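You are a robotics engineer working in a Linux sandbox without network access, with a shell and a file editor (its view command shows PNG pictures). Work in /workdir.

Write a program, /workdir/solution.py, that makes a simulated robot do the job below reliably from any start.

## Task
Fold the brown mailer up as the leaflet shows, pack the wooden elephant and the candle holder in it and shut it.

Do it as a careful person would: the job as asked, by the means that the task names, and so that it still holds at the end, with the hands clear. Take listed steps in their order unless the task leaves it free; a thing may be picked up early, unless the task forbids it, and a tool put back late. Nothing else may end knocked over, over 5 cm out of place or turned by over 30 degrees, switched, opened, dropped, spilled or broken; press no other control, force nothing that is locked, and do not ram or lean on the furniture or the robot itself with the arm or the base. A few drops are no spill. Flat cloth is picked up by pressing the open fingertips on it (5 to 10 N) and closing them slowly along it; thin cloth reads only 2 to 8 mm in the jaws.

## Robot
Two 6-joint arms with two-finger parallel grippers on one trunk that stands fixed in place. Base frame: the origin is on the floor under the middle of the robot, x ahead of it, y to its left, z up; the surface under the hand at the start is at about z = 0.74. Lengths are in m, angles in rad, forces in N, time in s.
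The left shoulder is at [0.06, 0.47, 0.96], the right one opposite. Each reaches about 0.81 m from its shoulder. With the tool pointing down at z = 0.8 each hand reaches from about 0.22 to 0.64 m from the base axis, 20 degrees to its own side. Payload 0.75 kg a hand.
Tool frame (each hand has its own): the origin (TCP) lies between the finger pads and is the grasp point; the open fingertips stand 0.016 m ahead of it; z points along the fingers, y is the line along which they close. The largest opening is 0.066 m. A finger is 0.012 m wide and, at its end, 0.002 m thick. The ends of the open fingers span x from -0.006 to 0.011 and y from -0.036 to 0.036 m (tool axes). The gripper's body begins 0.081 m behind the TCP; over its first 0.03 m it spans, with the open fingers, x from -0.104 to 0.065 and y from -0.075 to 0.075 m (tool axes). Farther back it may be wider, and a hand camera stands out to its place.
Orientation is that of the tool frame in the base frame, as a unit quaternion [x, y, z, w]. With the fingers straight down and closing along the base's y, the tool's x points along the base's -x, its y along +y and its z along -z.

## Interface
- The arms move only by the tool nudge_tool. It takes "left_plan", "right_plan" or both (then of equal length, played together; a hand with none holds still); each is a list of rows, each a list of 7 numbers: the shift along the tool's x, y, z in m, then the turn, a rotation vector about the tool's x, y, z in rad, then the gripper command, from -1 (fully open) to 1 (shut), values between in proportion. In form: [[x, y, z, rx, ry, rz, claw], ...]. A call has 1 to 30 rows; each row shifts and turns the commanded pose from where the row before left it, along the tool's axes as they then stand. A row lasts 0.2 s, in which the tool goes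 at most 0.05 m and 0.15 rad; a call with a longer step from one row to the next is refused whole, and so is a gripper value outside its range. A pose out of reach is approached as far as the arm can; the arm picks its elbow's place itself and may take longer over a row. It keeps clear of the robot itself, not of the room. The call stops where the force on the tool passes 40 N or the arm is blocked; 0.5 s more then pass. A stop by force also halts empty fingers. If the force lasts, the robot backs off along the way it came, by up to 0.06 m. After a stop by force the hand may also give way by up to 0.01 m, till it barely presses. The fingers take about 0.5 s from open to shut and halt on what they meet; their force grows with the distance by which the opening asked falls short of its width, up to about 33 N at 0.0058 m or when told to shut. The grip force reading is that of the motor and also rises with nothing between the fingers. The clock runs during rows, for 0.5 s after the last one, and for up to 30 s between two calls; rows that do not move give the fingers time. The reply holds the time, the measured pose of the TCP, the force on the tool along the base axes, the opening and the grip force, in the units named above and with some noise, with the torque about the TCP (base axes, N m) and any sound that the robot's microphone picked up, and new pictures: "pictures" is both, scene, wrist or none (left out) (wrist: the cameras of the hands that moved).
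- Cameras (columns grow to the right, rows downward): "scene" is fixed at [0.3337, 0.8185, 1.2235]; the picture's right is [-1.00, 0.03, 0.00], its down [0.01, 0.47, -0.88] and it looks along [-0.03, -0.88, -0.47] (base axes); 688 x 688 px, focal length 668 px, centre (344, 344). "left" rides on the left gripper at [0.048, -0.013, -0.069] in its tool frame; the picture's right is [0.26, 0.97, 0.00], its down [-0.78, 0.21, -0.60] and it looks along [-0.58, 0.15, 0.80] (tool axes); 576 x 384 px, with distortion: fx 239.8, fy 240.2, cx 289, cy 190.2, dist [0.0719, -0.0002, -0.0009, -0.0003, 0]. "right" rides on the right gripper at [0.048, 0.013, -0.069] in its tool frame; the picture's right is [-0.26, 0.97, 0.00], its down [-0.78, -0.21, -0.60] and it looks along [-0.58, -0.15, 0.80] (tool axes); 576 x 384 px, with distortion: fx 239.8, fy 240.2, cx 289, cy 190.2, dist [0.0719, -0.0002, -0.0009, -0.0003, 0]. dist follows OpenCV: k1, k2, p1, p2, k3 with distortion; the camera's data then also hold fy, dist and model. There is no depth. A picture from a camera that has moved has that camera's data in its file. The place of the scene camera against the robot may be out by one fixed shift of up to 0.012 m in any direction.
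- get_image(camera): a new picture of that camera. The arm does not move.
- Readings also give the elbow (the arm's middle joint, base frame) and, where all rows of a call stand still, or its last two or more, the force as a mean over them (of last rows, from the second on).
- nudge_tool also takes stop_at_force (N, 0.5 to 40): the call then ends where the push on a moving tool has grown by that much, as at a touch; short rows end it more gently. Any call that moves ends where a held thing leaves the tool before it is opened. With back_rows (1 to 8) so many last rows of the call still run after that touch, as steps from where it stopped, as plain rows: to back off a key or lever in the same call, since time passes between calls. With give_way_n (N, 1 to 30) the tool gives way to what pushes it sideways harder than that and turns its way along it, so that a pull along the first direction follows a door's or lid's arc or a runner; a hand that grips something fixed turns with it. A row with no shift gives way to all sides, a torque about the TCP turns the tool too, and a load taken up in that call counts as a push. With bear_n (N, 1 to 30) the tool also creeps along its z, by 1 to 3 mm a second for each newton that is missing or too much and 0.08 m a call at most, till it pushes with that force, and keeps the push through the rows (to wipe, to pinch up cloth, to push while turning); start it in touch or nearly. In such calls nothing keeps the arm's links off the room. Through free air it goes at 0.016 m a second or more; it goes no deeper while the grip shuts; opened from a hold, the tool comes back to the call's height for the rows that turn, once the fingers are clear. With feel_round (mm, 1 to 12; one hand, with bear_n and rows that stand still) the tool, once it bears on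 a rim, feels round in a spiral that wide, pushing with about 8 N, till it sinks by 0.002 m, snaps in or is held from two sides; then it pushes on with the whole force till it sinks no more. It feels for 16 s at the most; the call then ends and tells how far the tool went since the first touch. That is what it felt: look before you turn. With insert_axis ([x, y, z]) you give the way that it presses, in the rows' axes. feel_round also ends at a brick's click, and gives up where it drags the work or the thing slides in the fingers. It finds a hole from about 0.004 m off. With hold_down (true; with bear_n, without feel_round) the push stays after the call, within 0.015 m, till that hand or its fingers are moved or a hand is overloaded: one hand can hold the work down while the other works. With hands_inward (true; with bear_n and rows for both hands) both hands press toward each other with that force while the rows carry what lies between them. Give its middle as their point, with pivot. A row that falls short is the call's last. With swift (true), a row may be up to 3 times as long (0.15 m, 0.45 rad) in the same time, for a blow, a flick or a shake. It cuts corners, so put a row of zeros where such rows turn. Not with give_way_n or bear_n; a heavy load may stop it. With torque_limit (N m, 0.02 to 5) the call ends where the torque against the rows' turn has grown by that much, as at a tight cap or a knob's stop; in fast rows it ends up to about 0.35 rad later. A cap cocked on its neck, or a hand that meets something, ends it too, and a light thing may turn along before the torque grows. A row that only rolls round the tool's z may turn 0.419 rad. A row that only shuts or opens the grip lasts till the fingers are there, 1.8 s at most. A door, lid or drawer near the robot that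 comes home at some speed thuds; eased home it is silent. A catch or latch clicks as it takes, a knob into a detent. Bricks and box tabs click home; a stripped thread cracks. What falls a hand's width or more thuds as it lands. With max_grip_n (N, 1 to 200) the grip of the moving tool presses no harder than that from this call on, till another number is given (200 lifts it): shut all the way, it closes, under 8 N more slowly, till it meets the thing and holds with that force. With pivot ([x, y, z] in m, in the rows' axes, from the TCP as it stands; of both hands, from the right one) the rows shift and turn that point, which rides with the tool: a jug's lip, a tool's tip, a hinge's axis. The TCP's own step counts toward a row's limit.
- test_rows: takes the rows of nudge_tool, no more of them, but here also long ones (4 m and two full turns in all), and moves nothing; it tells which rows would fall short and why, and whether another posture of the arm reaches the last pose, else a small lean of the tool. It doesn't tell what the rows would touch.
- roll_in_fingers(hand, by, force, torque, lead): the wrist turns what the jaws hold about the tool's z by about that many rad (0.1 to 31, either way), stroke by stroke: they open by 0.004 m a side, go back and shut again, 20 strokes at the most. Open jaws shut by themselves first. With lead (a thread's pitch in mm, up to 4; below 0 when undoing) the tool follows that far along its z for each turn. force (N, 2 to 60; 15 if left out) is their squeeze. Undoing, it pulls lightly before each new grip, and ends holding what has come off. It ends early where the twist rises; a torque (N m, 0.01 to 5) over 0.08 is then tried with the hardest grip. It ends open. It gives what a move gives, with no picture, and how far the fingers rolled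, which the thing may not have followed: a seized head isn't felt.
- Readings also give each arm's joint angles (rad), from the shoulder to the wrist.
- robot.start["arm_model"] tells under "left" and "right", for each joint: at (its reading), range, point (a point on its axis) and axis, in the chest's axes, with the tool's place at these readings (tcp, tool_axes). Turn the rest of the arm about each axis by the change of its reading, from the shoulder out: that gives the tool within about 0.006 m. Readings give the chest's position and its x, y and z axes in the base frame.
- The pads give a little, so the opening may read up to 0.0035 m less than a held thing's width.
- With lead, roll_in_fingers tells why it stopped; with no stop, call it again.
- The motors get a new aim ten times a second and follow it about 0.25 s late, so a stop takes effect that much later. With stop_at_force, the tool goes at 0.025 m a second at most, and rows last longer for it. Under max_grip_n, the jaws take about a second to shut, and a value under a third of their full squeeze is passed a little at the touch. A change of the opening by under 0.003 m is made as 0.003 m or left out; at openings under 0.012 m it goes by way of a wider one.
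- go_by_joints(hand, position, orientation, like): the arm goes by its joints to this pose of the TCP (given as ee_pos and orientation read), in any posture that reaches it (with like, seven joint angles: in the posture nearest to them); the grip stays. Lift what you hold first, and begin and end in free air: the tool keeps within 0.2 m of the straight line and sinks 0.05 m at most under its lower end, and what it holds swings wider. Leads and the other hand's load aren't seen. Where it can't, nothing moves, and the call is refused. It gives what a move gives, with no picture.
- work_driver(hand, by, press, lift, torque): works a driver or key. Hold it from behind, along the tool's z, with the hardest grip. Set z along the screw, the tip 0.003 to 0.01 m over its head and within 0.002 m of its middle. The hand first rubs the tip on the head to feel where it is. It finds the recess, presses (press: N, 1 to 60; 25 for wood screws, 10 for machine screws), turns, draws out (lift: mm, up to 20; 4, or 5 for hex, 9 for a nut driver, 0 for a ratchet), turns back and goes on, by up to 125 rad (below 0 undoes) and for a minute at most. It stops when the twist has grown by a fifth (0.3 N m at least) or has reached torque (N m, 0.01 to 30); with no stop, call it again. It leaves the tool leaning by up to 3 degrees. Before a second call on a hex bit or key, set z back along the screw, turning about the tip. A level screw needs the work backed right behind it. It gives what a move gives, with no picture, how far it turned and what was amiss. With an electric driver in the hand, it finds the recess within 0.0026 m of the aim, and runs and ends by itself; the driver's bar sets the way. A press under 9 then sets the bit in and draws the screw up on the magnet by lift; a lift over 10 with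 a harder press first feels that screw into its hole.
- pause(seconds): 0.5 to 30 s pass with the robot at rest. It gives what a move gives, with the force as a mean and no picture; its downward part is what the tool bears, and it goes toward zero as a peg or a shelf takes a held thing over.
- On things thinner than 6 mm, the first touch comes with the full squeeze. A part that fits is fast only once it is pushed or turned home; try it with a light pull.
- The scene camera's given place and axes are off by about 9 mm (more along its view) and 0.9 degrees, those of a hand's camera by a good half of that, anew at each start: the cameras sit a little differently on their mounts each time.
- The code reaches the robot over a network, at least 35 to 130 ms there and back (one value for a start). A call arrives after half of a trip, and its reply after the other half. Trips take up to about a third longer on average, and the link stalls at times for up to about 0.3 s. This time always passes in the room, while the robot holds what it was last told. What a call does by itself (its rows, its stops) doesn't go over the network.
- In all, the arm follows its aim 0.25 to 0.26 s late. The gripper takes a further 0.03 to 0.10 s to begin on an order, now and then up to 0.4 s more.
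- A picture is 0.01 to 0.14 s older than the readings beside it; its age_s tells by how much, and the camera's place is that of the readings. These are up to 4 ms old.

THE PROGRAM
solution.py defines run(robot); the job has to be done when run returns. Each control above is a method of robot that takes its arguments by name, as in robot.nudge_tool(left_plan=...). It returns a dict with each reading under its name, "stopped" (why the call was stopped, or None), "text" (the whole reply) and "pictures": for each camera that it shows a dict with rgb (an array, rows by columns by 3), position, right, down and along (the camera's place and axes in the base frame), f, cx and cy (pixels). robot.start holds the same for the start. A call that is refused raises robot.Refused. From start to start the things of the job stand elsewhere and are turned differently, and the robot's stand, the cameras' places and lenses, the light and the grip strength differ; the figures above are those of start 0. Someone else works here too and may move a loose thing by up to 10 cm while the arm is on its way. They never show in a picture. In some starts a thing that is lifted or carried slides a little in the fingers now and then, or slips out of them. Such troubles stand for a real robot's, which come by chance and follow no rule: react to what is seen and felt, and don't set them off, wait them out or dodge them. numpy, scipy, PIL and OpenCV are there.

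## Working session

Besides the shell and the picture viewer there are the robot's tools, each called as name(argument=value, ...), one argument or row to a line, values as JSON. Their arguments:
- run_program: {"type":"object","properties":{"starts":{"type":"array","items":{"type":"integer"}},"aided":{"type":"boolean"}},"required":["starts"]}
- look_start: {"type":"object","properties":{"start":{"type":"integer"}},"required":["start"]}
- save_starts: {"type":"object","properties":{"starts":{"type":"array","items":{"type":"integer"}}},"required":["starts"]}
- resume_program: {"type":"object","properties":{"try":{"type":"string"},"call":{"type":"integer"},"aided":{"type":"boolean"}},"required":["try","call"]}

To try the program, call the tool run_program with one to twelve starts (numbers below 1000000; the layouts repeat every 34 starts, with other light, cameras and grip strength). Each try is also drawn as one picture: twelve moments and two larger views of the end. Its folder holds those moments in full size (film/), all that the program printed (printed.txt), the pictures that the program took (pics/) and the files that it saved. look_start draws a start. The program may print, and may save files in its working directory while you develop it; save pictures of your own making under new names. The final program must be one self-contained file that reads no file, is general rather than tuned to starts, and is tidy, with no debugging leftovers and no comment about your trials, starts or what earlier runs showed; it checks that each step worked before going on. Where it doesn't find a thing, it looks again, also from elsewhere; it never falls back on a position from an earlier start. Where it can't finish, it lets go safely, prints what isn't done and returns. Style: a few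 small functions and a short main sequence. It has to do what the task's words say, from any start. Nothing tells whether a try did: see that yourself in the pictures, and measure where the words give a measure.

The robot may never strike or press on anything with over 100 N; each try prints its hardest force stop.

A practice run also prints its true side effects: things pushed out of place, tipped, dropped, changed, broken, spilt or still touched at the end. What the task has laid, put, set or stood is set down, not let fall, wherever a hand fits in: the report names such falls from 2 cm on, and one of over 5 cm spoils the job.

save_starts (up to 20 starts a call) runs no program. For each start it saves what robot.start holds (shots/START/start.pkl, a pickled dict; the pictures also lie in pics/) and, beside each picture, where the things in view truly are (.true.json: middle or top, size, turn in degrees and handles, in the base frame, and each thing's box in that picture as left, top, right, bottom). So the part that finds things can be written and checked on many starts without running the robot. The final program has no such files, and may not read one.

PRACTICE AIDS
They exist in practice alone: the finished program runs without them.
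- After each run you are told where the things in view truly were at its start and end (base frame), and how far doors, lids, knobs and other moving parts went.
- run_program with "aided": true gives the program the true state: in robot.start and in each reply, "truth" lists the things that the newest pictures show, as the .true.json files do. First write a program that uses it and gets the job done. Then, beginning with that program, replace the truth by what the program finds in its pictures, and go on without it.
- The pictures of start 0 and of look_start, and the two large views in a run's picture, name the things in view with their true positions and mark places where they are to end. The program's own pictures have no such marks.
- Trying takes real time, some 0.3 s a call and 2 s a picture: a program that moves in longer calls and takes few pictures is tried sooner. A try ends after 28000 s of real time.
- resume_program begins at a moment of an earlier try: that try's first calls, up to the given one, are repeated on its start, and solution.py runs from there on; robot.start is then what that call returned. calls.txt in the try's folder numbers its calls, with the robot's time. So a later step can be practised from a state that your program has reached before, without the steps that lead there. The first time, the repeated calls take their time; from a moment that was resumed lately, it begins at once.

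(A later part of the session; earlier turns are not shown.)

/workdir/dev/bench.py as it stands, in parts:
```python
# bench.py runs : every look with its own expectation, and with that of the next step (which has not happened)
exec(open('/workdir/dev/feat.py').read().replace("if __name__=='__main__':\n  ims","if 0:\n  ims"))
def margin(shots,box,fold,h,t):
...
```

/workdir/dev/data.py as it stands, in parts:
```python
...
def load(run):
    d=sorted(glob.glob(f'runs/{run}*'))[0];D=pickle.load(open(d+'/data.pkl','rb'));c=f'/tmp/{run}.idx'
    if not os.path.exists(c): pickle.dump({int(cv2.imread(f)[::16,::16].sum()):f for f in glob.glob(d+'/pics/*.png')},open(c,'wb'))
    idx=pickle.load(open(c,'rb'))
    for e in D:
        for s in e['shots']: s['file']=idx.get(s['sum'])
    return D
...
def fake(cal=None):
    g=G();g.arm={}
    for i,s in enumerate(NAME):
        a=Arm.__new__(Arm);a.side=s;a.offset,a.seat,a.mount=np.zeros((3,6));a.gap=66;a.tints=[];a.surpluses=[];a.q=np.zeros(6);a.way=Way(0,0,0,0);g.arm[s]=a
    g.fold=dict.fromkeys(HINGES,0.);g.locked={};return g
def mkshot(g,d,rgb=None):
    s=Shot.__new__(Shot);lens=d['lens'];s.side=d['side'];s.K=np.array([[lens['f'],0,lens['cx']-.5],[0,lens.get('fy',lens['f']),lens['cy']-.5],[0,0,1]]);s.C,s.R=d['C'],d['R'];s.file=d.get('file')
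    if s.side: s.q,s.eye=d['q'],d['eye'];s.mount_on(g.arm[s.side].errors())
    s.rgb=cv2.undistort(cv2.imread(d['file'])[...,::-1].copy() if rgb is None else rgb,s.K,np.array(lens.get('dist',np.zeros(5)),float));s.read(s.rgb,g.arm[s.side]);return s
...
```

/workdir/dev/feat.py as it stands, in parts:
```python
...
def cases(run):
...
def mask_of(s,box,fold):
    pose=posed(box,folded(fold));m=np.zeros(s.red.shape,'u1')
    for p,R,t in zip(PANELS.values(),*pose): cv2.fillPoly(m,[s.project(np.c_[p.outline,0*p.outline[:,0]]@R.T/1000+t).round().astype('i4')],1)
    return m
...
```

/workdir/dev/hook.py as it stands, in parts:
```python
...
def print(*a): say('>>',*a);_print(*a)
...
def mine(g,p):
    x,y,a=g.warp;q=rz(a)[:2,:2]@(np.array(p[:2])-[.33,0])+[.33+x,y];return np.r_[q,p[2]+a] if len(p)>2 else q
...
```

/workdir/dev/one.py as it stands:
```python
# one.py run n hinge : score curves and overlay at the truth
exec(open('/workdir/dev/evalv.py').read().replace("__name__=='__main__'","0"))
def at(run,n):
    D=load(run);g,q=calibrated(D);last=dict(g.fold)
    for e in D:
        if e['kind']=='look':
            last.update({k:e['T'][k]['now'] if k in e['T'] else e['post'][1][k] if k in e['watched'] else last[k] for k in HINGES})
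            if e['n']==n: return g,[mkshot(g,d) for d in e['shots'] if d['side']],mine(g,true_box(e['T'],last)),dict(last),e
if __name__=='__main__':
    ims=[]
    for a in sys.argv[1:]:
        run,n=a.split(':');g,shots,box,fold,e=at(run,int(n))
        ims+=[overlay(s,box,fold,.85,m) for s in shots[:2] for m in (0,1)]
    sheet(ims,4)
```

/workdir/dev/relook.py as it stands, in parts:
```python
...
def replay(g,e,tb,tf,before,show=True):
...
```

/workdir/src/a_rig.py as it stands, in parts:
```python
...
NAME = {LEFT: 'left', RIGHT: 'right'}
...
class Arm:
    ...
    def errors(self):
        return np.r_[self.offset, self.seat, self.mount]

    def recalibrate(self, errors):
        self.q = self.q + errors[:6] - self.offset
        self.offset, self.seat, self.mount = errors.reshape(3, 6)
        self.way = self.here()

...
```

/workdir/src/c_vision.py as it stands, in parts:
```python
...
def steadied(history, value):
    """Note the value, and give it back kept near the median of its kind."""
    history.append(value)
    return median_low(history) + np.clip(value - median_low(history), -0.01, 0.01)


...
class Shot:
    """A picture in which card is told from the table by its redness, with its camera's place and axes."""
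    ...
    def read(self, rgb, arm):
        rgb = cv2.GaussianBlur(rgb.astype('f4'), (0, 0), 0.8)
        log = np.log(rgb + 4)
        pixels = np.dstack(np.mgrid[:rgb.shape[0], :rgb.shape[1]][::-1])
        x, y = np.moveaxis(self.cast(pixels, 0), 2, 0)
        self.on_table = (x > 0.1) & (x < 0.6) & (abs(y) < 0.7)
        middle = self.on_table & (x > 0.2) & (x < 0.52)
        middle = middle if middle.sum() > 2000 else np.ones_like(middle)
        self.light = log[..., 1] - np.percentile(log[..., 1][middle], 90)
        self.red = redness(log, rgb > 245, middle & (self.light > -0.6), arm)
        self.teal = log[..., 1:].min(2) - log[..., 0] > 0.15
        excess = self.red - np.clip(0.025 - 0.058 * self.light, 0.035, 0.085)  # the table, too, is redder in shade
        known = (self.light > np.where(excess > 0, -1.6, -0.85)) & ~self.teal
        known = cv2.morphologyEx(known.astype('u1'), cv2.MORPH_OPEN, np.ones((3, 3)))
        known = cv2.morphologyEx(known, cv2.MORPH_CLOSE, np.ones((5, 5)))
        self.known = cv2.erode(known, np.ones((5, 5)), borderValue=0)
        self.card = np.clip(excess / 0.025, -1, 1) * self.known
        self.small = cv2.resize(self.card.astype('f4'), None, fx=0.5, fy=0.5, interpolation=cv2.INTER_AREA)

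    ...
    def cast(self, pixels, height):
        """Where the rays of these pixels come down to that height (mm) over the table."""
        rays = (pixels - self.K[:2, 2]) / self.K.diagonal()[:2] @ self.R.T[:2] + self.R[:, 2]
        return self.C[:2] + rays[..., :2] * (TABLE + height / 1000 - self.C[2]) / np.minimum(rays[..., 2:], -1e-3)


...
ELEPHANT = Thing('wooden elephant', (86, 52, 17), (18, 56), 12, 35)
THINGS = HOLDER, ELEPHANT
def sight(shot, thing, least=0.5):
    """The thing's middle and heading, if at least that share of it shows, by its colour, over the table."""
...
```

View /workdir/pics/a.png

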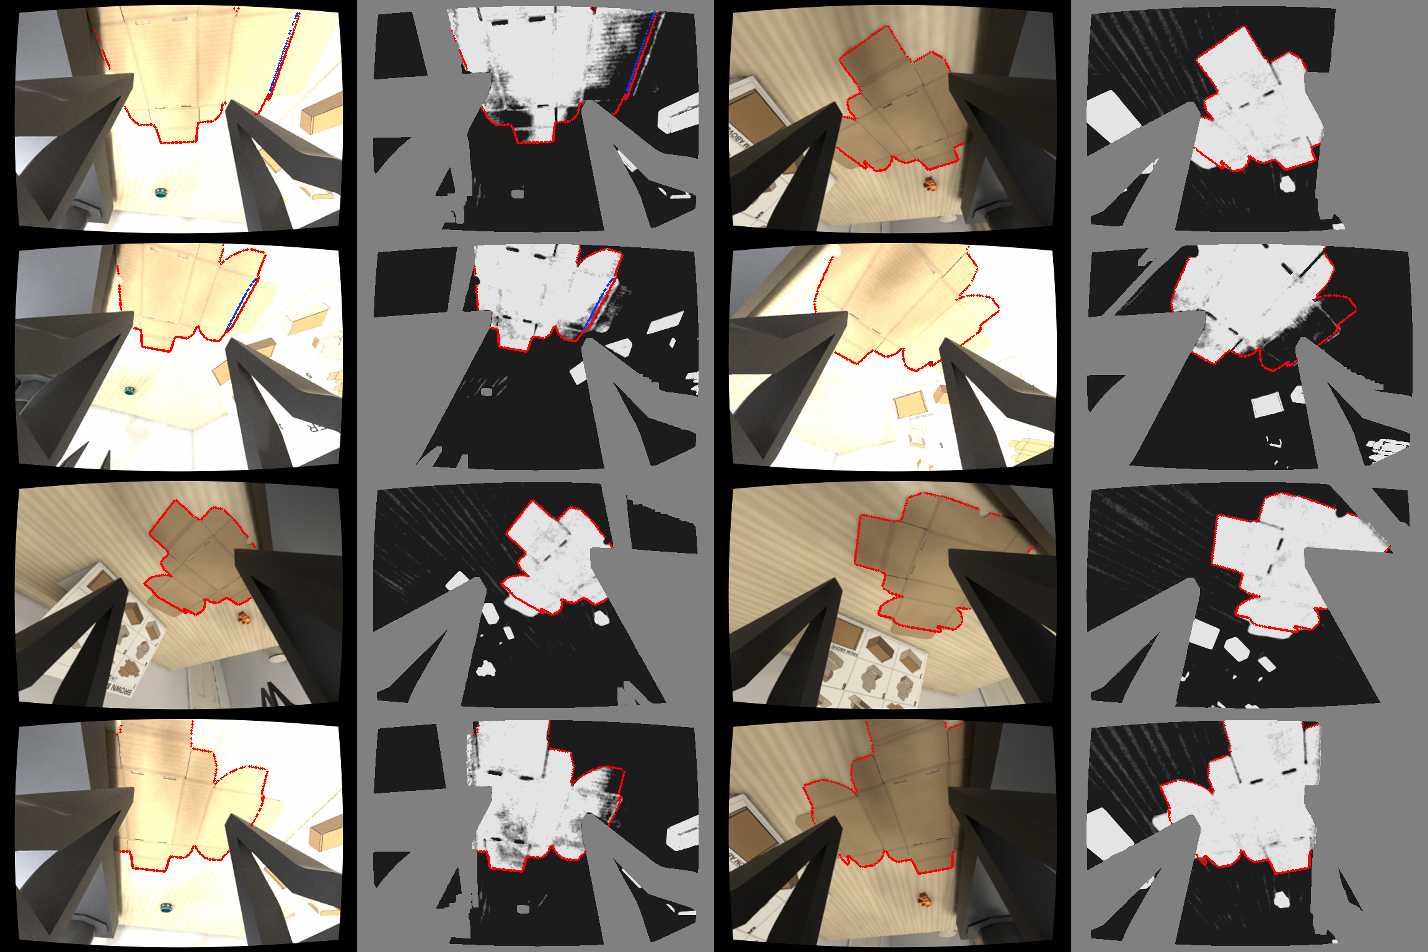

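```bash
cd /workdir && sed -n 1,60p dev/feat.py; nproc; ls -d runs/*/data.pkl | wc -l
```

```text
exec(open('/workdir/dev/one.py').read().replace("if __name__=='__main__':\n    ims","if 0:\n    ims"))
def cases(run):
    c=f'/tmp/{run}.cal'
    D=load(run)
    if not os.path.exists(c): g,q=calibrated(D);pickle.dump(([g.arm[s].errors() for s in NAME],g.warp),open(c,'wb'))
    g=fake();er,g.warp=pickle.load(open(c,'rb'))
    for s,x in zip(NAME,er): g.arm[s].recalibrate(x)
    last=dict(g.fold)
    for e in D:
        if e['kind']=='look':
            before=dict(last);last.update({k:e['T'][k]['now'] if k in e['T'] else e['post'][1][k] if k in e['watched'] else last[k] for k in HINGES})
            if 'brown mailer' in e['T']: yield g,e,mine(g,true_box(e['T'],last)),dict(last),before
def mask_of(s,box,fold):
    pose=posed(box,folded(fold));m=np.zeros(s.red.shape,'u1')
    for p,R,t in zip(PANELS.values(),*pose): cv2.fillPoly(m,[s.project(np.c_[p.outline,0*p.outline[:,0]]@R.T/1000+t).round().astype('i4')],1)
    return m
if __name__=='__main__':
  ims=[]
  for run in sys.argv[1].split(','):
    X=[];Y=[]
    for g,e,box,fold,_ in cases(run):
        for d in e['shots'][:2]:
            s=mkshot(g,d);m=mask_of(s,box,fold);log=np.log(cv2.GaussianBlur(s.rgb.astype('f4'),(0,0),.8)+4);gb=log[...,1]-log[...,2]
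            tab=(s.known>0)&(abs(s.red)<.02)&(s.light>-.3)&s.on_table;gb-=np.median(gb[tab])
            x=s.cast(np.dstack(np.mgrid[:384,:576][::-1]),0)[...,0]
            ins=(cv2.erode(m,np.ones((7,7)))>0)&(s.known>0);out=(cv2.dilate(m,np.ones((9,9)))==0)&(cv2.dilate(m,np.ones((61,61)))>0)&(s.known>0)&s.on_table&(x<.52)&(x>.2)
            for k,y in (ins,1),(out,0): F=np.c_[s.red[k],gb[k],s.light[k]][::11];X.append(F);Y.append(np.full(len(F),y))
    X=np.vstack(X);Y=np.concatenate(Y);row=[]
    for i,j,r in (0,1,[[-.1,.3],[-.2,.4]]),(0,2,[[-.1,.3],[-1.7,.3]]),(1,2,[[-.2,.4],[-1.7,.3]]):
        im=np.zeros((300,400,3),'u1')
        for y,c in (0,1),(1,2): H=np.histogram2d(X[Y==y,j],X[Y==y,i],(300,400),r[::-1])[0];im[...,c]=np.clip(np.log1p(H)*90,0,255)[::-1]
        im[:,int(400*-r[0][0]/(r[0][1]-r[0][0]))]=90;row.append(im)
    ims+=row
  sheet(ims,3)
2
107
```

```bash
cd /workdir && cat > dev/wash.py <<'P'
# wash.py run ... : card/table scores of the overexposed pictures, for several bonuses
exec(open('/workdir/dev/feat.py').read().replace("if __name__=='__main__':\n  ims","if 0:\n  ims"))
def make(k,mode):
    def redness(log, clipped, lit, arm):
        red, yellow = log[..., 0] - log[..., 1], log[..., 1] - log[..., 2]
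        surplus = steadied(arm.surpluses, np.median(np.r_[(yellow - red)[lit & ~clipped[..., 0]], 0.09]))
        w=clipped[lit,2].mean();arm.w=w
        yellow=yellow+(k*w*clipped[...,1] if mode==0 else k*w*yellow*clipped[...,1])
        red = np.where(clipped[..., 0], np.maximum(red, yellow - surplus), red)
        counts, levels = np.histogram(red[lit & ~clipped[..., 1]], 100, (-0.15, 0.35))
        counts = np.sqrt(np.convolve(counts, np.hanning(9), 'same'))
        card = 1.25 if clipped[lit, 1].mean() > 0.05 else 0.75
        return red - steadied(arm.tints, levels[np.argmax(counts[:-14] + card * counts[14:])])
    return redness
for run in sys.argv[1:]:
    C=[(e,box,fold,[g.arm[s].errors() for s in NAME]) for g,e,box,fold,_ in cases(run)]
    for k,mode in (0,0),(.2,0),(.3,0),(1,1),(2,1):
        redness=make(k,mode);g=fake()
        for s,x in zip(NAME,C[0][3]): g.arm[s].recalibrate(x)
        for d in load(run)[0]['shots']: mkshot(g,d)
        W=[]
        for e,box,fold,_ in C:
            for d in e['shots']:
                if not d['file']: continue
                s=mkshot(g,d);w=g.arm[s.side].w
                if w<.02: continue
                m=mask_of(s,box,fold);x=s.cast(np.dstack(np.mgrid[:384,:576][::-1]),0)[...,0]
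                ins=(cv2.erode(m,np.ones((5,5)))>0)&(s.known>0);out=(cv2.dilate(m,np.ones((7,7)))==0)&(cv2.dilate(m,np.ones((61,61)))>0)&(s.known>0)&s.on_table&(x<.52)&(x>.2)
                if ins.sum()>500 and out.sum()>500: W.append((w,s.card[ins].mean(),s.card[out].mean()))
        W=np.array(W)
        if len(W): print(run,k,mode,len(W),'w',np.percentile(W[:,0],[50,100]),'in',np.percentile(W[:,1],[0,10,50]),'out',np.percentile(W[:,2],[100,90,50]),flush=True)
P
(python dev/wash.py 124_start1032 124_start1075 > /tmp/w1 2>&1 & python dev/wash.py 124_start147 124_start1056 >/tmp/w2 2>&1; wait); cat /tmp/w1 /tmp/w2
```

```text
124_start1032 0 0 42 w [0.33 0.68] in [0.31 0.67 0.85] out [-0.9  -0.95 -0.99]
124_start1032 0.2 0 42 w [0.33 0.68] in [0.58 0.78 0.88] out [-0.52 -0.66 -0.86]
124_start1032 0.3 0 42 w [0.33 0.68] in [0.71 0.78 0.9 ] out [-0.18 -0.43 -0.75]
124_start1032 1 1 42 w [0.33 0.68] in [0.58 0.78 0.88] out [-0.67 -0.74 -0.88]
124_start1032 2 1 42 w [0.33 0.68] in [0.71 0.78 0.9 ] out [-0.52 -0.56 -0.75]
124_start147 0 0 4 w [0.03 0.07] in [0.75 0.78 0.91] out [-0.91 -0.94 -0.99]
124_start147 0.2 0 4 w [0.03 0.07] in [0.75 0.78 0.91] out [-0.91 -0.93 -0.99]
124_start147 0.3 0 4 w [0.03 0.07] in [0.75 0.78 0.91] out [-0.9  -0.93 -0.99]
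124_start147 1 1 4 w [0.03 0.07] in [0.75 0.78 0.91] out [-0.91 -0.93 -0.99]
124_start147 2 1 4 w [0.03 0.07] in [0.75 0.78 0.91] out [-0.9  -0.93 -0.99]
124_start1056 0 0 7 w [0.03 0.07] in [0.83 0.86 0.92] out [-0.9  -0.91 -0.99]
124_start1056 0.2 0 7 w [0.03 0.07] in [0.83 0.86 0.92] out [-0.9  -0.9  -0.99]
124_start1056 0.3 0 7 w [0.03 0.07] in [0.83 0.86 0.92] out [-0.89 -0.9  -0.98]
124_start1056 1 1 7 w [0.03 0.07] in [0.83 0.86 0.92] out [-0.9  -0.9  -0.99]
124_start1056 2 1 7 w [0.03 0.07] in [0.83 0.86 0.92] out [-0.89 -0.89 -0.97]
```

```bash
cd /workdir && cat > dev/wash2.py <<'P'
# wash2.py run mode : replays the looks with a variant of Shot.read
src=open('/workdir/src/c_vision.py').read()
import sys
exec(open('/workdir/dev/relook.py').read().replace("if __name__=='__main__':\n  for a","if 0:\n  for a"))
mode=sys.argv[2]
if mode=='1': src=src.replace("    red = np.where(clipped[..., 0], np","    yellow = yellow * (1 + clipped[..., 1] * clipped[lit, 2].mean())\n    red = np.where(clipped[..., 0], np")
if mode=='2': src=src.replace("& ~self.teal\n","& ~self.teal\n        if (rgb[middle,2]>245).mean()>.1: known &= ~((rgb[...,1]>245)&(rgb[...,2]<232)&(excess<0.02))\n")
if mode=='3': src=src.replace("    red = np.where(clipped[..., 0], np","    yellow = yellow * (1 + 2*clipped[..., 1] * clipped[lit, 2].mean())\n    red = np.where(clipped[..., 0], np")
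exec(src)
first=True
for c in cases(sys.argv[1]):
    if first:
        for d in load(sys.argv[1])[0]['shots']: mkshot(c[0],d)
        first=False
    if c[1]['n']<560: replay(*c,show=True)
P
for p in "0 1" "2 3"; do for m in $p; do python dev/wash2.py 124_start1032 $m > /tmp/v$m 2>&1 & done; wait; done; for m in 0 1 2 3; do echo == $m; cat /tmp/v$m; done
```

```text
== 0
106 [0.71 0.55 0.77 0.62]  [ 0.6  0.2 -0.2] lw=17/0 14s
140 [0.72 0.81]  [ 0.3 -0.5 -0.2] tk=119/0 rw=8/0 4s
166 [0.81]  [-0.3 -0.9 -0.1] lw*=88/1 1s
190 [0.71 0.92]  [-0.2 -0.3 -0.2] 3s
216 [0.9]  [ 0.  -0.4 -0.2] 1s
240 [0.95]  [-0.2 -0.1 -0.3] 0s
264 [0.77 0.76]  [-0.2 -0.3  0. ] lw*=36/30 rbe=-16/0 4s
290 [0.8]  [-0.  -0.3 -0. ] rbe=-15/0 1s
314 [0.84]  [ 0.2  0.3 -0. ] rbe=-13/0 0s
338 [0.95]  [ 0.1 -0.   0. ] 2s
362 [0.96]  [ 0.8  0.2 -0. ] 0s
386 [0.94]  [0.3 0.2 0. ] 1s
417 [0.96]  [ 0.5  0.5 -0. ] 1s
435 [0.96]  [ 0.8 -0.2 -0.1] 1s
451 [0.97]  [ 0.9  0.1 -0.1] rbe*=81/101 1s
467 [0.96]  [ 1.1  0.  -0.2] rbe=80/101 1s
479 [0.92]  [ 0.3  0.2 -0.1] rbe=81/101 1s
496 [0.92]  [ 1.2  0.2 -0.1] rbe=82/101 1s
512 [0.85]  [ 2.   0.3 -0.1] rbe=83/101 1s
528 [0.79 0.78]  [ 1.5 -0.  -0.4] 4s
542 [0.59 0.5  0.89]  [ 1.1 -0.5 -0.2] 6s
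== 1
106 [0.8]  [ 0.1  0.5 -0.1] 0s
140 [0.75 0.9 ]  [ 0.  -0.8 -0.2] rw=8/0 4s
166 [0.82]  [-0.2 -0.8 -0.1] 1s
190 [0.7  0.96]  [-0.2 -0.2 -0.2] 3s
216 [0.94]  [-0.  -0.5 -0.2] 1s
240 [0.95]  [-0.1  0.2 -0.2] 0s
264 [0.9]  [-0.3 -0.2 -0.1] 1s
290 [0.8]  [ 0.1 -0.6 -0. ] rbe=-15/0 1s
314 [0.84]  [ 0.1  0.4 -0.1] rbe=-11/0 0s
338 [0.95]  [ 0. -0. -0.] 2s
362 [0.95]  [ 0.8  0.3 -0. ] 0s
386 [0.94]  [ 0.3  0.3 -0. ] 1s
417 [0.96]  [ 0.5  0.5 -0. ] 1s
435 [0.96]  [ 0.8 -0.2 -0.1] 1s
451 [0.97]  [ 0.9  0.1 -0.1] rbe*=81/101 2s
467 [0.96]  [ 1.1  0.  -0.2] rbe=80/101 1s
479 [0.96]  [ 0.3  0.2 -0.1] rbe=81/101 1s
496 [0.92]  [ 1.2  0.1 -0.1] rbe=82/101 1s
512 [0.89]  [ 1.2  1.  -0.1] rbe=83/101 1s
528 [0.89]  [ 1.6  0.8 -0.2] rbe=85/101 1s
542 [0.62 0.94]  [ 1.   0.  -0.2] 5s
== 2
106 [0.98]  [-0.3  0.3 -0.1] 0s
140 [0.79 0.87]  [ 0.3 -0.6 -0.2] tk=72/0 lw=11/0 rw=11/0 3s
166 [0.83]  [-0.3 -0.8 -0.1] 1s
190 [0.7 0.9]  [ 0.  -0.3 -0.2] 3s
216 [0.91]  [-0.1 -0.4 -0.2] 1s
240 [0.9]  [ 0.1 -0.2 -0.3] 0s
264 [0.95]  [-0.4 -0.3  0. ] lw*=36/30 1s
290 [0.78 0.93]  [ 0.  -0.5 -0. ] 4s
314 [0.8]  [ 0.2  0.  -0. ] rbe=-13/0 0s
338 [0.91]  [ 0.1 -0.3  0. ] 2s
362 [0.91]  [ 0.8  0.1 -0. ] 1s
386 [0.93]  [ 0.2  0.3 -0. ] 1s
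417 [0.96]  [ 0.5  0.5 -0. ] 2s
435 [0.96]  [ 0.8 -0.2 -0.1] 1s
451 [0.97]  [ 0.9  0.1 -0.1] rbe*=81/101 1s
467 [0.96]  [ 1.1  0.  -0.2] rbe=80/101 2s
479 [0.94]  [ 0.2  0.1 -0. ] rbe=81/101 1s
496 [0.91]  [ 1.2 -0.4 -0.1] rbe=82/101 1s
512 [0.85]  [2.2 0.1 0.1] rbe=83/101 2s
528 [0.86]  [2.4 0.  0. ] rbe=86/101 1s
542 [0.59 0.59 0.89]  [ 1.1 -0.2 -0.3] 7s
== 3
106 [0.85]  [ 0.3 -0.2 -0.1] 0s
140 [0.76 0.93]  [-0.1 -0.8 -0.1] rw=8/0 3s
166 [0.84]  [-0.1 -0.8 -0.2] 1s
190 [0.68 0.95]  [ 0.  -0.2 -0.1] 3s
216 [0.93]  [-0.1 -0.3 -0.2] 1s
240 [0.95]  [-0.1  0.2 -0.2] 0s
264 [0.93]  [-0.1 -0.2 -0.2] 1s
290 [0.79 0.94]  [ 0.3 -0.8 -0. ] 4s
314 [0.83]  [ 0.2  0.3 -0.2] rbe=-11/0 0s
338 [0.95]  [-0.1 -0.  -0. ] 2s
362 [0.95]  [ 0.8  0.4 -0. ] 0s
386 [0.94]  [ 0.3  0.4 -0. ] 1s
417 [0.96]  [ 0.5  0.5 -0. ] 1s
435 [0.96]  [ 0.8 -0.2 -0.1] 1s
451 [0.97]  [ 0.9  0.1 -0.1] rbe*=81/101 2s
467 [0.96]  [ 1.1  0.  -0.2] rbe=80/101 2s
479 [0.95]  [ 0.4  0.3 -0.1] rbe=81/101 1s
496 [0.92]  [ 1.3  0.  -0.1] rbe=82/101 1s
512 [0.88]  [ 1.   1.2 -0.2] rbe=83/101 1s
528 [0.89]  [ 1.2  1.1 -0.2] rbe=85/101 2s
542 [0.58 0.6  0.93]  [ 1.   0.1 -0.1] 7s
```

```bash
cd /workdir && python - <<'P'
s=open('src/c_vision.py').read()
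old="""    return red - steadied(arm.tints, levels[np.argmax(counts[:-14] + card * counts[14:])])
"""
new="""    tint = steadied(arm.tints, levels[np.argmax(counts[:-14] + card * counts[14:])])
    pale = yellow * (1 + 2 * clipped[lit, 2].mean()) - surplus  # on a table burnt to white, pale yellow is card
    return np.where(clipped[..., 1], np.maximum(red, np.minimum(pale, tint + 0.08)), red) - tint
"""
assert old in s
open('src/c_vision.py','w').write(s.replace(old,new))
P
cat > dev/resight.py <<'P'
# resight.py run ... : replays all sightings with the tint history in order
exec(open('/workdir/dev/feat.py').read().replace("if __name__=='__main__':\n  ims","if 0:\n  ims"))
for run in sys.argv[1:]:
    g=next(cases(run))[0];o=[]
    for e in load(run):
        if e['kind']=='survey': [mkshot(g,d) for d in e['shots']]
        if e['kind']=='thing' and e['shots'][0]['file']:
            t=[t for t in THINGS if t.name==e['name']][0];s=mkshot(g,e['shots'][0]);v=sight(s,t,e['least']);T=e['T'].get(t.name)
            if T and(e['least']>.3 or e['n']>640): o.append(f"{e['n']}{t.name[0]}{s.side:+d}"+str(v and np.r_[(v[0]-mine(g,T['centre'][:2]))*1000,(t is ELEPHANT)*((v[1]-T['yaw']+90)%180-90)].round().astype(int)))
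    print(run,*o)
P
(python dev/wash2.py 124_start1032 0 > /tmp/v0 2>&1 & python dev/resight.py 124_start1032 124_start147 124_start1056 >/tmp/v1 2>&1; wait); cat /tmp/v0 /tmp/v1; python dev/resurvey.py 124_start1032 124_start147 | cut -c1-150 | grep -v "^    [cw]"
```

```text
106 [0.85]  [ 0.3 -0.2 -0.1] 0s
140 [0.76 0.93]  [-0.1 -0.8 -0.1] rw=8/0 3s
166 [0.84]  [-0.1 -0.8 -0.2] 1s
190 [0.68 0.95]  [ 0.  -0.2 -0.1] 3s
216 [0.93]  [-0.1 -0.3 -0.2] 1s
240 [0.95]  [-0.1  0.2 -0.2] 0s
264 [0.93]  [-0.1 -0.2 -0.2] 1s
290 [0.79 0.94]  [ 0.3 -0.8 -0. ] 4s
314 [0.83]  [ 0.2  0.3 -0.2] rbe=-11/0 0s
338 [0.95]  [-0.1 -0.  -0. ] 2s
362 [0.95]  [ 0.8  0.4 -0. ] 0s
386 [0.94]  [ 0.3  0.4 -0. ] 1s
417 [0.96]  [ 0.5  0.5 -0. ] 1s
435 [0.96]  [ 0.8 -0.2 -0.1] 1s
451 [0.97]  [ 0.9  0.1 -0.1] rbe*=81/101 1s
467 [0.96]  [ 1.1  0.  -0.2] rbe=80/101 1s
479 [0.95]  [ 0.4  0.3 -0.1] rbe=81/101 1s
496 [0.92]  [ 1.3  0.  -0.1] rbe=82/101 1s
512 [0.88]  [ 1.   1.2 -0.2] rbe=83/101 1s
528 [0.89]  [ 1.2  1.1 -0.2] rbe=85/101 1s
542 [0.58 0.6  0.93]  [ 1.   0.1 -0.1] 6s
124_start1032 71c-1[0 3 0] 76c-1[2 1 0] 111c-1[2 0 0] 116w+1[ 2 -2  3] 675c-1[1 0 0] 680c-1[2 1 0] 699c+1[ 0 -9  0] 704w+1[ 2 -1  5] 709w+1[ 1  0 -1] 727w+1[ 0 -5  2]
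124_start147 71c-1[1 2 0] 76c-1[1 0 0] 97c-1[1 0 0] 102w+1[-1 -3 -2] 107w+1[ 1  2 -2] 110w+1[ 1  1 -2] 132w+1[ 1  0 -2] 590c-1[1 0 0] 595c-1[ 1 -1  0] 619w+1[ 0  0 -2] 624w+1[ 1  2 -2] 643w+1[ 0 -6 -2]
124_start1056 71c-1[1 3 0] 76c-1[1 0 0] 97c-1[ 1 -1  0] 102w+1[-2 -1  1] 564c-1[1 0 0] 569c-1[1 0 0] 593w+1[-2 -1 -2] 598w+1[ 0 -2  0]
124_start1032 q0.95 warp [ 3.4 -0.1  0. ] [10  9  8  8  9  8 10 10  8  8] [10 10 11 11 11 11 10 10 11 11] [10 10 10 10 10 10 10 10 10 10] [13 13 13 14
    [-0.2 -0.  -0.6 -0.  -0.   2.3] [-0.3  0.3  0.   1.  -1.1 -1. ]
124_start147 q0.97 warp [-2.2 -4.2 -0.4] [ 9  9  9  8  9  9 10  9  9  9] [10  9 11 11 11 10 10 11 11 10] [ 8  8  8  8  8  8 10  9  8  8] [10 10 11 11 
    [-0.6 -0.  -0.2  2.8  0.9 -0.8] [ 0.9 -0.3 -0.3 -4.4  1.5  1.2]
```

```bash
cd /workdir && cat src/a_rig.py src/b_model.py src/c_vision.py src/d_steps.py > solution.py && awk 'length>120{print FILENAME": "FNR}' solution.py; python - <<'P'
import ast,re
s=open('solution.py').read();t=ast.parse(s)
names=[n.name for n in ast.walk(t) if isinstance(n,(ast.FunctionDef,ast.ClassDef))]+[x.id for n in t.body if isinstance(n,ast.Assign) for tg in n.targets for x in ast.walk(tg) if isinstance(x,ast.Name)]
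print([n for n in set(names) if len(re.findall(r'\b'+n+r'\b',s))<2])
for f in ast.walk(t):
    if isinstance(f,ast.FunctionDef):
        used={x.id for x in ast.walk(f) if isinstance(x,ast.Name)}
        for a in f.args.args:
            if a.arg not in used and a.arg not in('self','_'): print(f.name,a.arg)
P
cp solution.py final_125.py; rm -rf src_125; cp -r src src_125; wc -l solution.py
```

```text
[]
1550 solution.py
```

run_program(
  starts=[200,201,202,203,204,205,206,207,208,209,210,211],
)

```text
start 200: the program ran to its end; ended at 1319 s after 789 calls; force stops 0; side effects: none; picture: runs/125_start200/film.png
truly, at the start (base frame, m): brown mailer middle [0.252, 0.003, 0.741], turned -89.0 degrees; wooden elephant middle [0.347, 0.401, 0.748], turned 133.0 degrees; brown mailer inside top [0.256, 0.003, 0.743], turned -89.0 degrees; candle holder middle [0.298, -0.265, 0.75], turned -75.0 degrees; brown mailer left lid wing middle [0.429, 0.11, 0.741], turned to 0.0 degrees (shut 90.0, open 0.0); brown mailer left back ear middle [0.339, 0.121, 0.741], turned to 0.0 degrees (shut 90.0, open 0.0); brown mailer right back ear middle [0.342, -0.112, 0.741], turned to 0.0 degrees (shut 90.0, open 0.0); brown mailer right outer wall middle [0.253, -0.121, 0.741], turned to -0.0 degrees (shut 90.0, open 0.0); brown mailer right wall top middle [0.254, -0.154, 0.741], turned to 0.0 degrees (shut 90.0, open 0.0); brown mailer left inner wall middle [0.25, 0.195, 0.741], turned to 0.0 degrees (shut 90.0, open 0.0); brown mailer right inner wall middle [0.254, -0.188, 0.741], turned to 0.0 degrees (shut 90.0, open 0.0); brown mailer left wall top middle [0.25, 0.161, 0.741], turned to 0.0 degrees (shut 90.0, open 0.0); brown mailer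 right lid wing middle [0.432, -0.099, 0.741], turned to 0.0 degrees (shut 90.0, open 0.0); brown mailer left outer wall middle [0.25, 0.127, 0.741], turned to -0.0 degrees (shut 90.0, open 0.0); brown mailer back wall middle [0.342, 0.004, 0.741], turned to -0.0 degrees (shut 90.0, open 0.0); brown mailer right front ear middle [0.165, -0.114, 0.741], turned to -0.0 degrees (shut 90.0, open 0.0)
truly, at the end (base frame, m): brown mailer middle [0.35, -0.006, 0.741], turned -92.0 degrees; brown mailer right wall top middle [0.347, -0.096, 0.803], turned to 87.7 degrees (shut 90.0, open 0.0); brown mailer left wall top middle [0.354, 0.084, 0.803], turned to 87.6 degrees (shut 90.0, open 0.0); brown mailer right inner wall middle [0.347, -0.092, 0.773], turned to 91.6 degrees (shut 90.0, open 0.0); brown mailer left lid wing middle [0.354, 0.075, 0.778], turned to 93.7 degrees (shut 90.0, open 0.0); brown mailer left outer wall middle [0.354, 0.088, 0.772], turned to 89.6 degrees (shut 90.0, open 0.0); brown mailer left inner wall middle [0.354, 0.08, 0.773], turned to 91.7 degrees (shut 90.0, open 0.0); brown mailer lid middle [0.351, -0.006, 0.8], turned to 91.2 degrees (shut 90.0, open 0.0); brown mailer back wall middle [0.409, -0.008, 0.772], turned to 91.1 degrees (shut 90.0, open 0.0); brown mailer front wall middle [0.291, -0.003, 0.772], turned to 89.3 degrees (shut 90.0, open 0.0); brown mailer tuck flap middle [0.294, -0.004, 0.771], turned to 88.4 degrees (shut 90.0, open 0.0)
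truly, parts that move: brown mailer left lid wing turns from 90 (shut) to 0 (open) degrees: 0 at the start, -19.5 to 159.9 on the way, 93.7 at the end; brown mailer left back ear turns from 90 (shut) to 0 (open) degrees: 0 at the start, -44.3 to 169.7 on the way, 89.5 at the end; brown mailer right back ear turns from 90 (shut) to 0 (open) degrees: 0 at the start, -44.3 to 172 on the way, 89.5 at the end; brown mailer right outer wall turns from 90 (shut) to 0 (open) degrees: -0 at the start, -0 to 90.5 on the way, 89.6 at the end; brown mailer right wall top turns from 90 (shut) to 0 (open) degrees: 0 at the start, -0.4 to 99 on the way, 87.7 at the end; brown mailer left inner wall turns from 90 (shut) to 0 (open) degrees: 0 at the start, 0 to 110.6 on the way, 91.7 at the end; brown mailer right inner wall turns from 90 (shut) to 0 (open) degrees: 0 at the start, 0 to 110.6 on the way, 91.6 at the end; brown mailer left wall top turns from 90 (shut) to 0 (open) degrees: 0 at the start, -0.1 to 99 on the way, 87.6 at the end
The mailer is folded, packed and shut.

start 201: the program ran to its end; ended at 1317 s after 786 calls; force stops 0; side effects: none; picture: runs/125_start201/film.png
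truly, at the start (base frame, m): brown mailer middle [0.309, 0.039, 0.741], turned -74.0 degrees; wooden elephant middle [0.398, 0.346, 0.748], turned -159.0 degrees; brown mailer inside top [0.313, 0.04, 0.743], turned -74.0 degrees; candle holder middle [0.346, -0.274, 0.75], turned -100.0 degrees; brown mailer right outer wall middle [0.343, -0.081, 0.741], turned to -0.0 degrees (shut 90.0, open 0.0); brown mailer right wall top middle [0.352, -0.113, 0.741], turned to 0.0 degrees (shut 90.0, open 0.0); brown mailer right inner wall middle [0.361, -0.145, 0.741], turned to 0.0 degrees (shut 90.0, open 0.0); brown mailer right front ear middle [0.256, -0.097, 0.741], turned to -0.0 degrees (shut 90.0, open 0.0); brown mailer left back ear middle [0.362, 0.175, 0.741], turned to 0.0 degrees (shut 90.0, open 0.0); brown mailer right back ear middle [0.425, -0.049, 0.741], turned to 0.0 degrees (shut 90.0, open 0.0); brown mailer left lid wing middle [0.452, 0.188, 0.741], turned to 0.0 degrees (shut 90.0, open 0.0); brown mailer left wall top middle [0.266, 0.191, 0.741], turned to 0.0 degrees (shut 90.0, open 0.0); brown mailer left outer wall middle [0.275, 0.158, 0.741], turned to -0.0 degrees (shut 90.0, open 0.0); brown mailer left inner wall middle [0.257, 0.223, 0.741], turned to 0.0 degrees (shut 90.0, open 0.0); brown mailer front wall middle [0.223, 0.014, 0.741], turned to 0.0 degrees (shut 90.0, open 0.0); brown mailer back wall middle [0.395, 0.063, 0.741], turned to -0.0 degrees (shut 90.0, open 0.0)
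truly, at the end (base frame, m): brown mailer middle [0.357, -0.019, 0.741], turned -93.0 degrees; brown mailer right wall top middle [0.352, -0.109, 0.803], turned to 87.7 degrees (shut 90.0, open 0.0); brown mailer left wall top middle [0.362, 0.071, 0.803], turned to 86.9 degrees (shut 90.0, open 0.0); brown mailer right lid wing middle [0.353, -0.1, 0.778], turned to 92.5 degrees (shut 90.0, open 0.0); brown mailer right outer wall middle [0.352, -0.112, 0.772], turned to 89.5 degrees (shut 90.0, open 0.0); brown mailer right inner wall middle [0.352, -0.105, 0.773], turned to 91.6 degrees (shut 90.0, open 0.0); brown mailer lid middle [0.358, -0.019, 0.8], turned to 91.5 degrees (shut 90.0, open 0.0); brown mailer left lid wing middle [0.362, 0.062, 0.778], turned to 92.8 degrees (shut 90.0, open 0.0); brown mailer left outer wall middle [0.362, 0.075, 0.772], turned to 89.6 degrees (shut 90.0, open 0.0); brown mailer left inner wall middle [0.362, 0.068, 0.773], turned to 92.5 degrees (shut 90.0, open 0.0); brown mailer back wall middle [0.416, -0.022, 0.772], turned to 90.8 degrees (shut 90.0, open 0.0); brown mailer front wall middle [0.298, -0.015, 0.772], turned to 89.4 degrees (shut 90.0, open 0.0); brown mailer tuck flap middle [0.301, -0.016, 0.771], turned to 88.1 degrees (shut 90.0, open 0.0)
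truly, parts that move: brown mailer right outer wall turns from 90 (shut) to 0 (open) degrees: -0 at the start, -0 to 90.4 on the way, 89.5 at the end; brown mailer right wall top turns from 90 (shut) to 0 (open) degrees: 0 at the start, -0.3 to 99.2 on the way, 87.7 at the end; brown mailer right inner wall turns from 90 (shut) to 0 (open) degrees: 0 at the start, 0 to 110.6 on the way, 91.6 at the end; brown mailer right front ear turns from 90 (shut) to 0 (open) degrees: -0 at the start, -0 to 162.7 on the way, 89.5 at the end; brown mailer left back ear turns from 90 (shut) to 0 (open) degrees: 0 at the start, -43.6 to 171.8 on the way, 89.5 at the end; brown mailer right back ear turns from 90 (shut) to 0 (open) degrees: 0 at the start, -43.6 to 171.4 on the way, 89.5 at the end; brown mailer left lid wing turns from 90 (shut) to 0 (open) degrees: 0 at the start, -21.7 to 158.3 on the way, 92.8 at the end; brown mailer left wall top turns from 90 (shut) to 0 (open) degrees: 0 at the start, -0.1 to 99.2 on the way, 86.9 at the end
The mailer is folded, packed and shut.

start 202: the program ran to its end; ended at 1460 s after 835 calls; force stops 0; side effects: none; picture: runs/125_start202/film.png
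truly, at the start (base frame, m): brown mailer middle [0.311, -0.021, 0.741], turned -106.0 degrees; wooden elephant middle [0.354, 0.294, 0.748], turned 11.0 degrees; brown mailer inside top [0.315, -0.022, 0.743], turned -106.0 degrees; candle holder middle [0.354, -0.293, 0.75], turned -60.0 degrees; brown mailer right back ear middle [0.364, -0.157, 0.741], turned to 0.0 degrees (shut 90.0, open 0.0); brown mailer right lid wing middle [0.454, -0.17, 0.741], turned to 0.0 degrees (shut 90.0, open 0.0); brown mailer right wall top middle [0.268, -0.173, 0.741], turned to 0.0 degrees (shut 90.0, open 0.0); brown mailer right outer wall middle [0.277, -0.141, 0.741], turned to -0.0 degrees (shut 90.0, open 0.0); brown mailer right inner wall middle [0.259, -0.205, 0.741], turned to 0.0 degrees (shut 90.0, open 0.0); brown mailer back wall middle [0.397, -0.046, 0.741], turned to -0.0 degrees (shut 90.0, open 0.0); brown mailer left wall top middle [0.354, 0.131, 0.741], turned to 0.0 degrees (shut 90.0, open 0.0); brown mailer left inner wall middle [0.363, 0.163, 0.741], turned to 0.0 degrees (shut 90.0, open 0.0); brown mailer left outer wall middle [0.344, 0.098, 0.741], turned to -0.0 degrees (shut 90.0, open 0.0); brown mailer left front ear middle [0.257, 0.114, 0.741], turned to -0.0 degrees (shut 90.0, open 0.0); brown mailer lid middle [0.482, -0.069, 0.741], turned to -0.0 degrees (shut 90.0, open 0.0); brown mailer right front ear middle [0.194, -0.109, 0.741], turned to -0.0 degrees (shut 90.0, open 0.0)
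truly, at the end (base frame, m): brown mailer middle [0.353, -0.015, 0.741], turned -92.0 degrees; brown mailer right wall top middle [0.349, -0.106, 0.803], turned to 88.3 degrees (shut 90.0, open 0.0); brown mailer left wall top middle [0.357, 0.075, 0.803], turned to 88.9 degrees (shut 90.0, open 0.0); brown mailer right outer wall middle [0.349, -0.109, 0.772], turned to 89.5 degrees (shut 90.0, open 0.0); brown mailer right inner wall middle [0.349, -0.102, 0.773], turned to 91.0 degrees (shut 90.0, open 0.0); brown mailer lid middle [0.354, -0.015, 0.8], turned to 91.5 degrees (shut 90.0, open 0.0); brown mailer left lid wing middle [0.357, 0.065, 0.778], turned to 94.6 degrees (shut 90.0, open 0.0); brown mailer left outer wall middle [0.357, 0.078, 0.772], turned to 89.5 degrees (shut 90.0, open 0.0); brown mailer left inner wall middle [0.357, 0.071, 0.773], turned to 90.4 degrees (shut 90.0, open 0.0); brown mailer back wall middle [0.411, -0.018, 0.772], turned to 90.8 degrees (shut 90.0, open 0.0); brown mailer front wall middle [0.294, -0.013, 0.772], turned to 89.4 degrees (shut 90.0, open 0.0); brown mailer tuck flap middle [0.297, -0.013, 0.771], turned to 88.1 degrees (shut 90.0, open 0.0)
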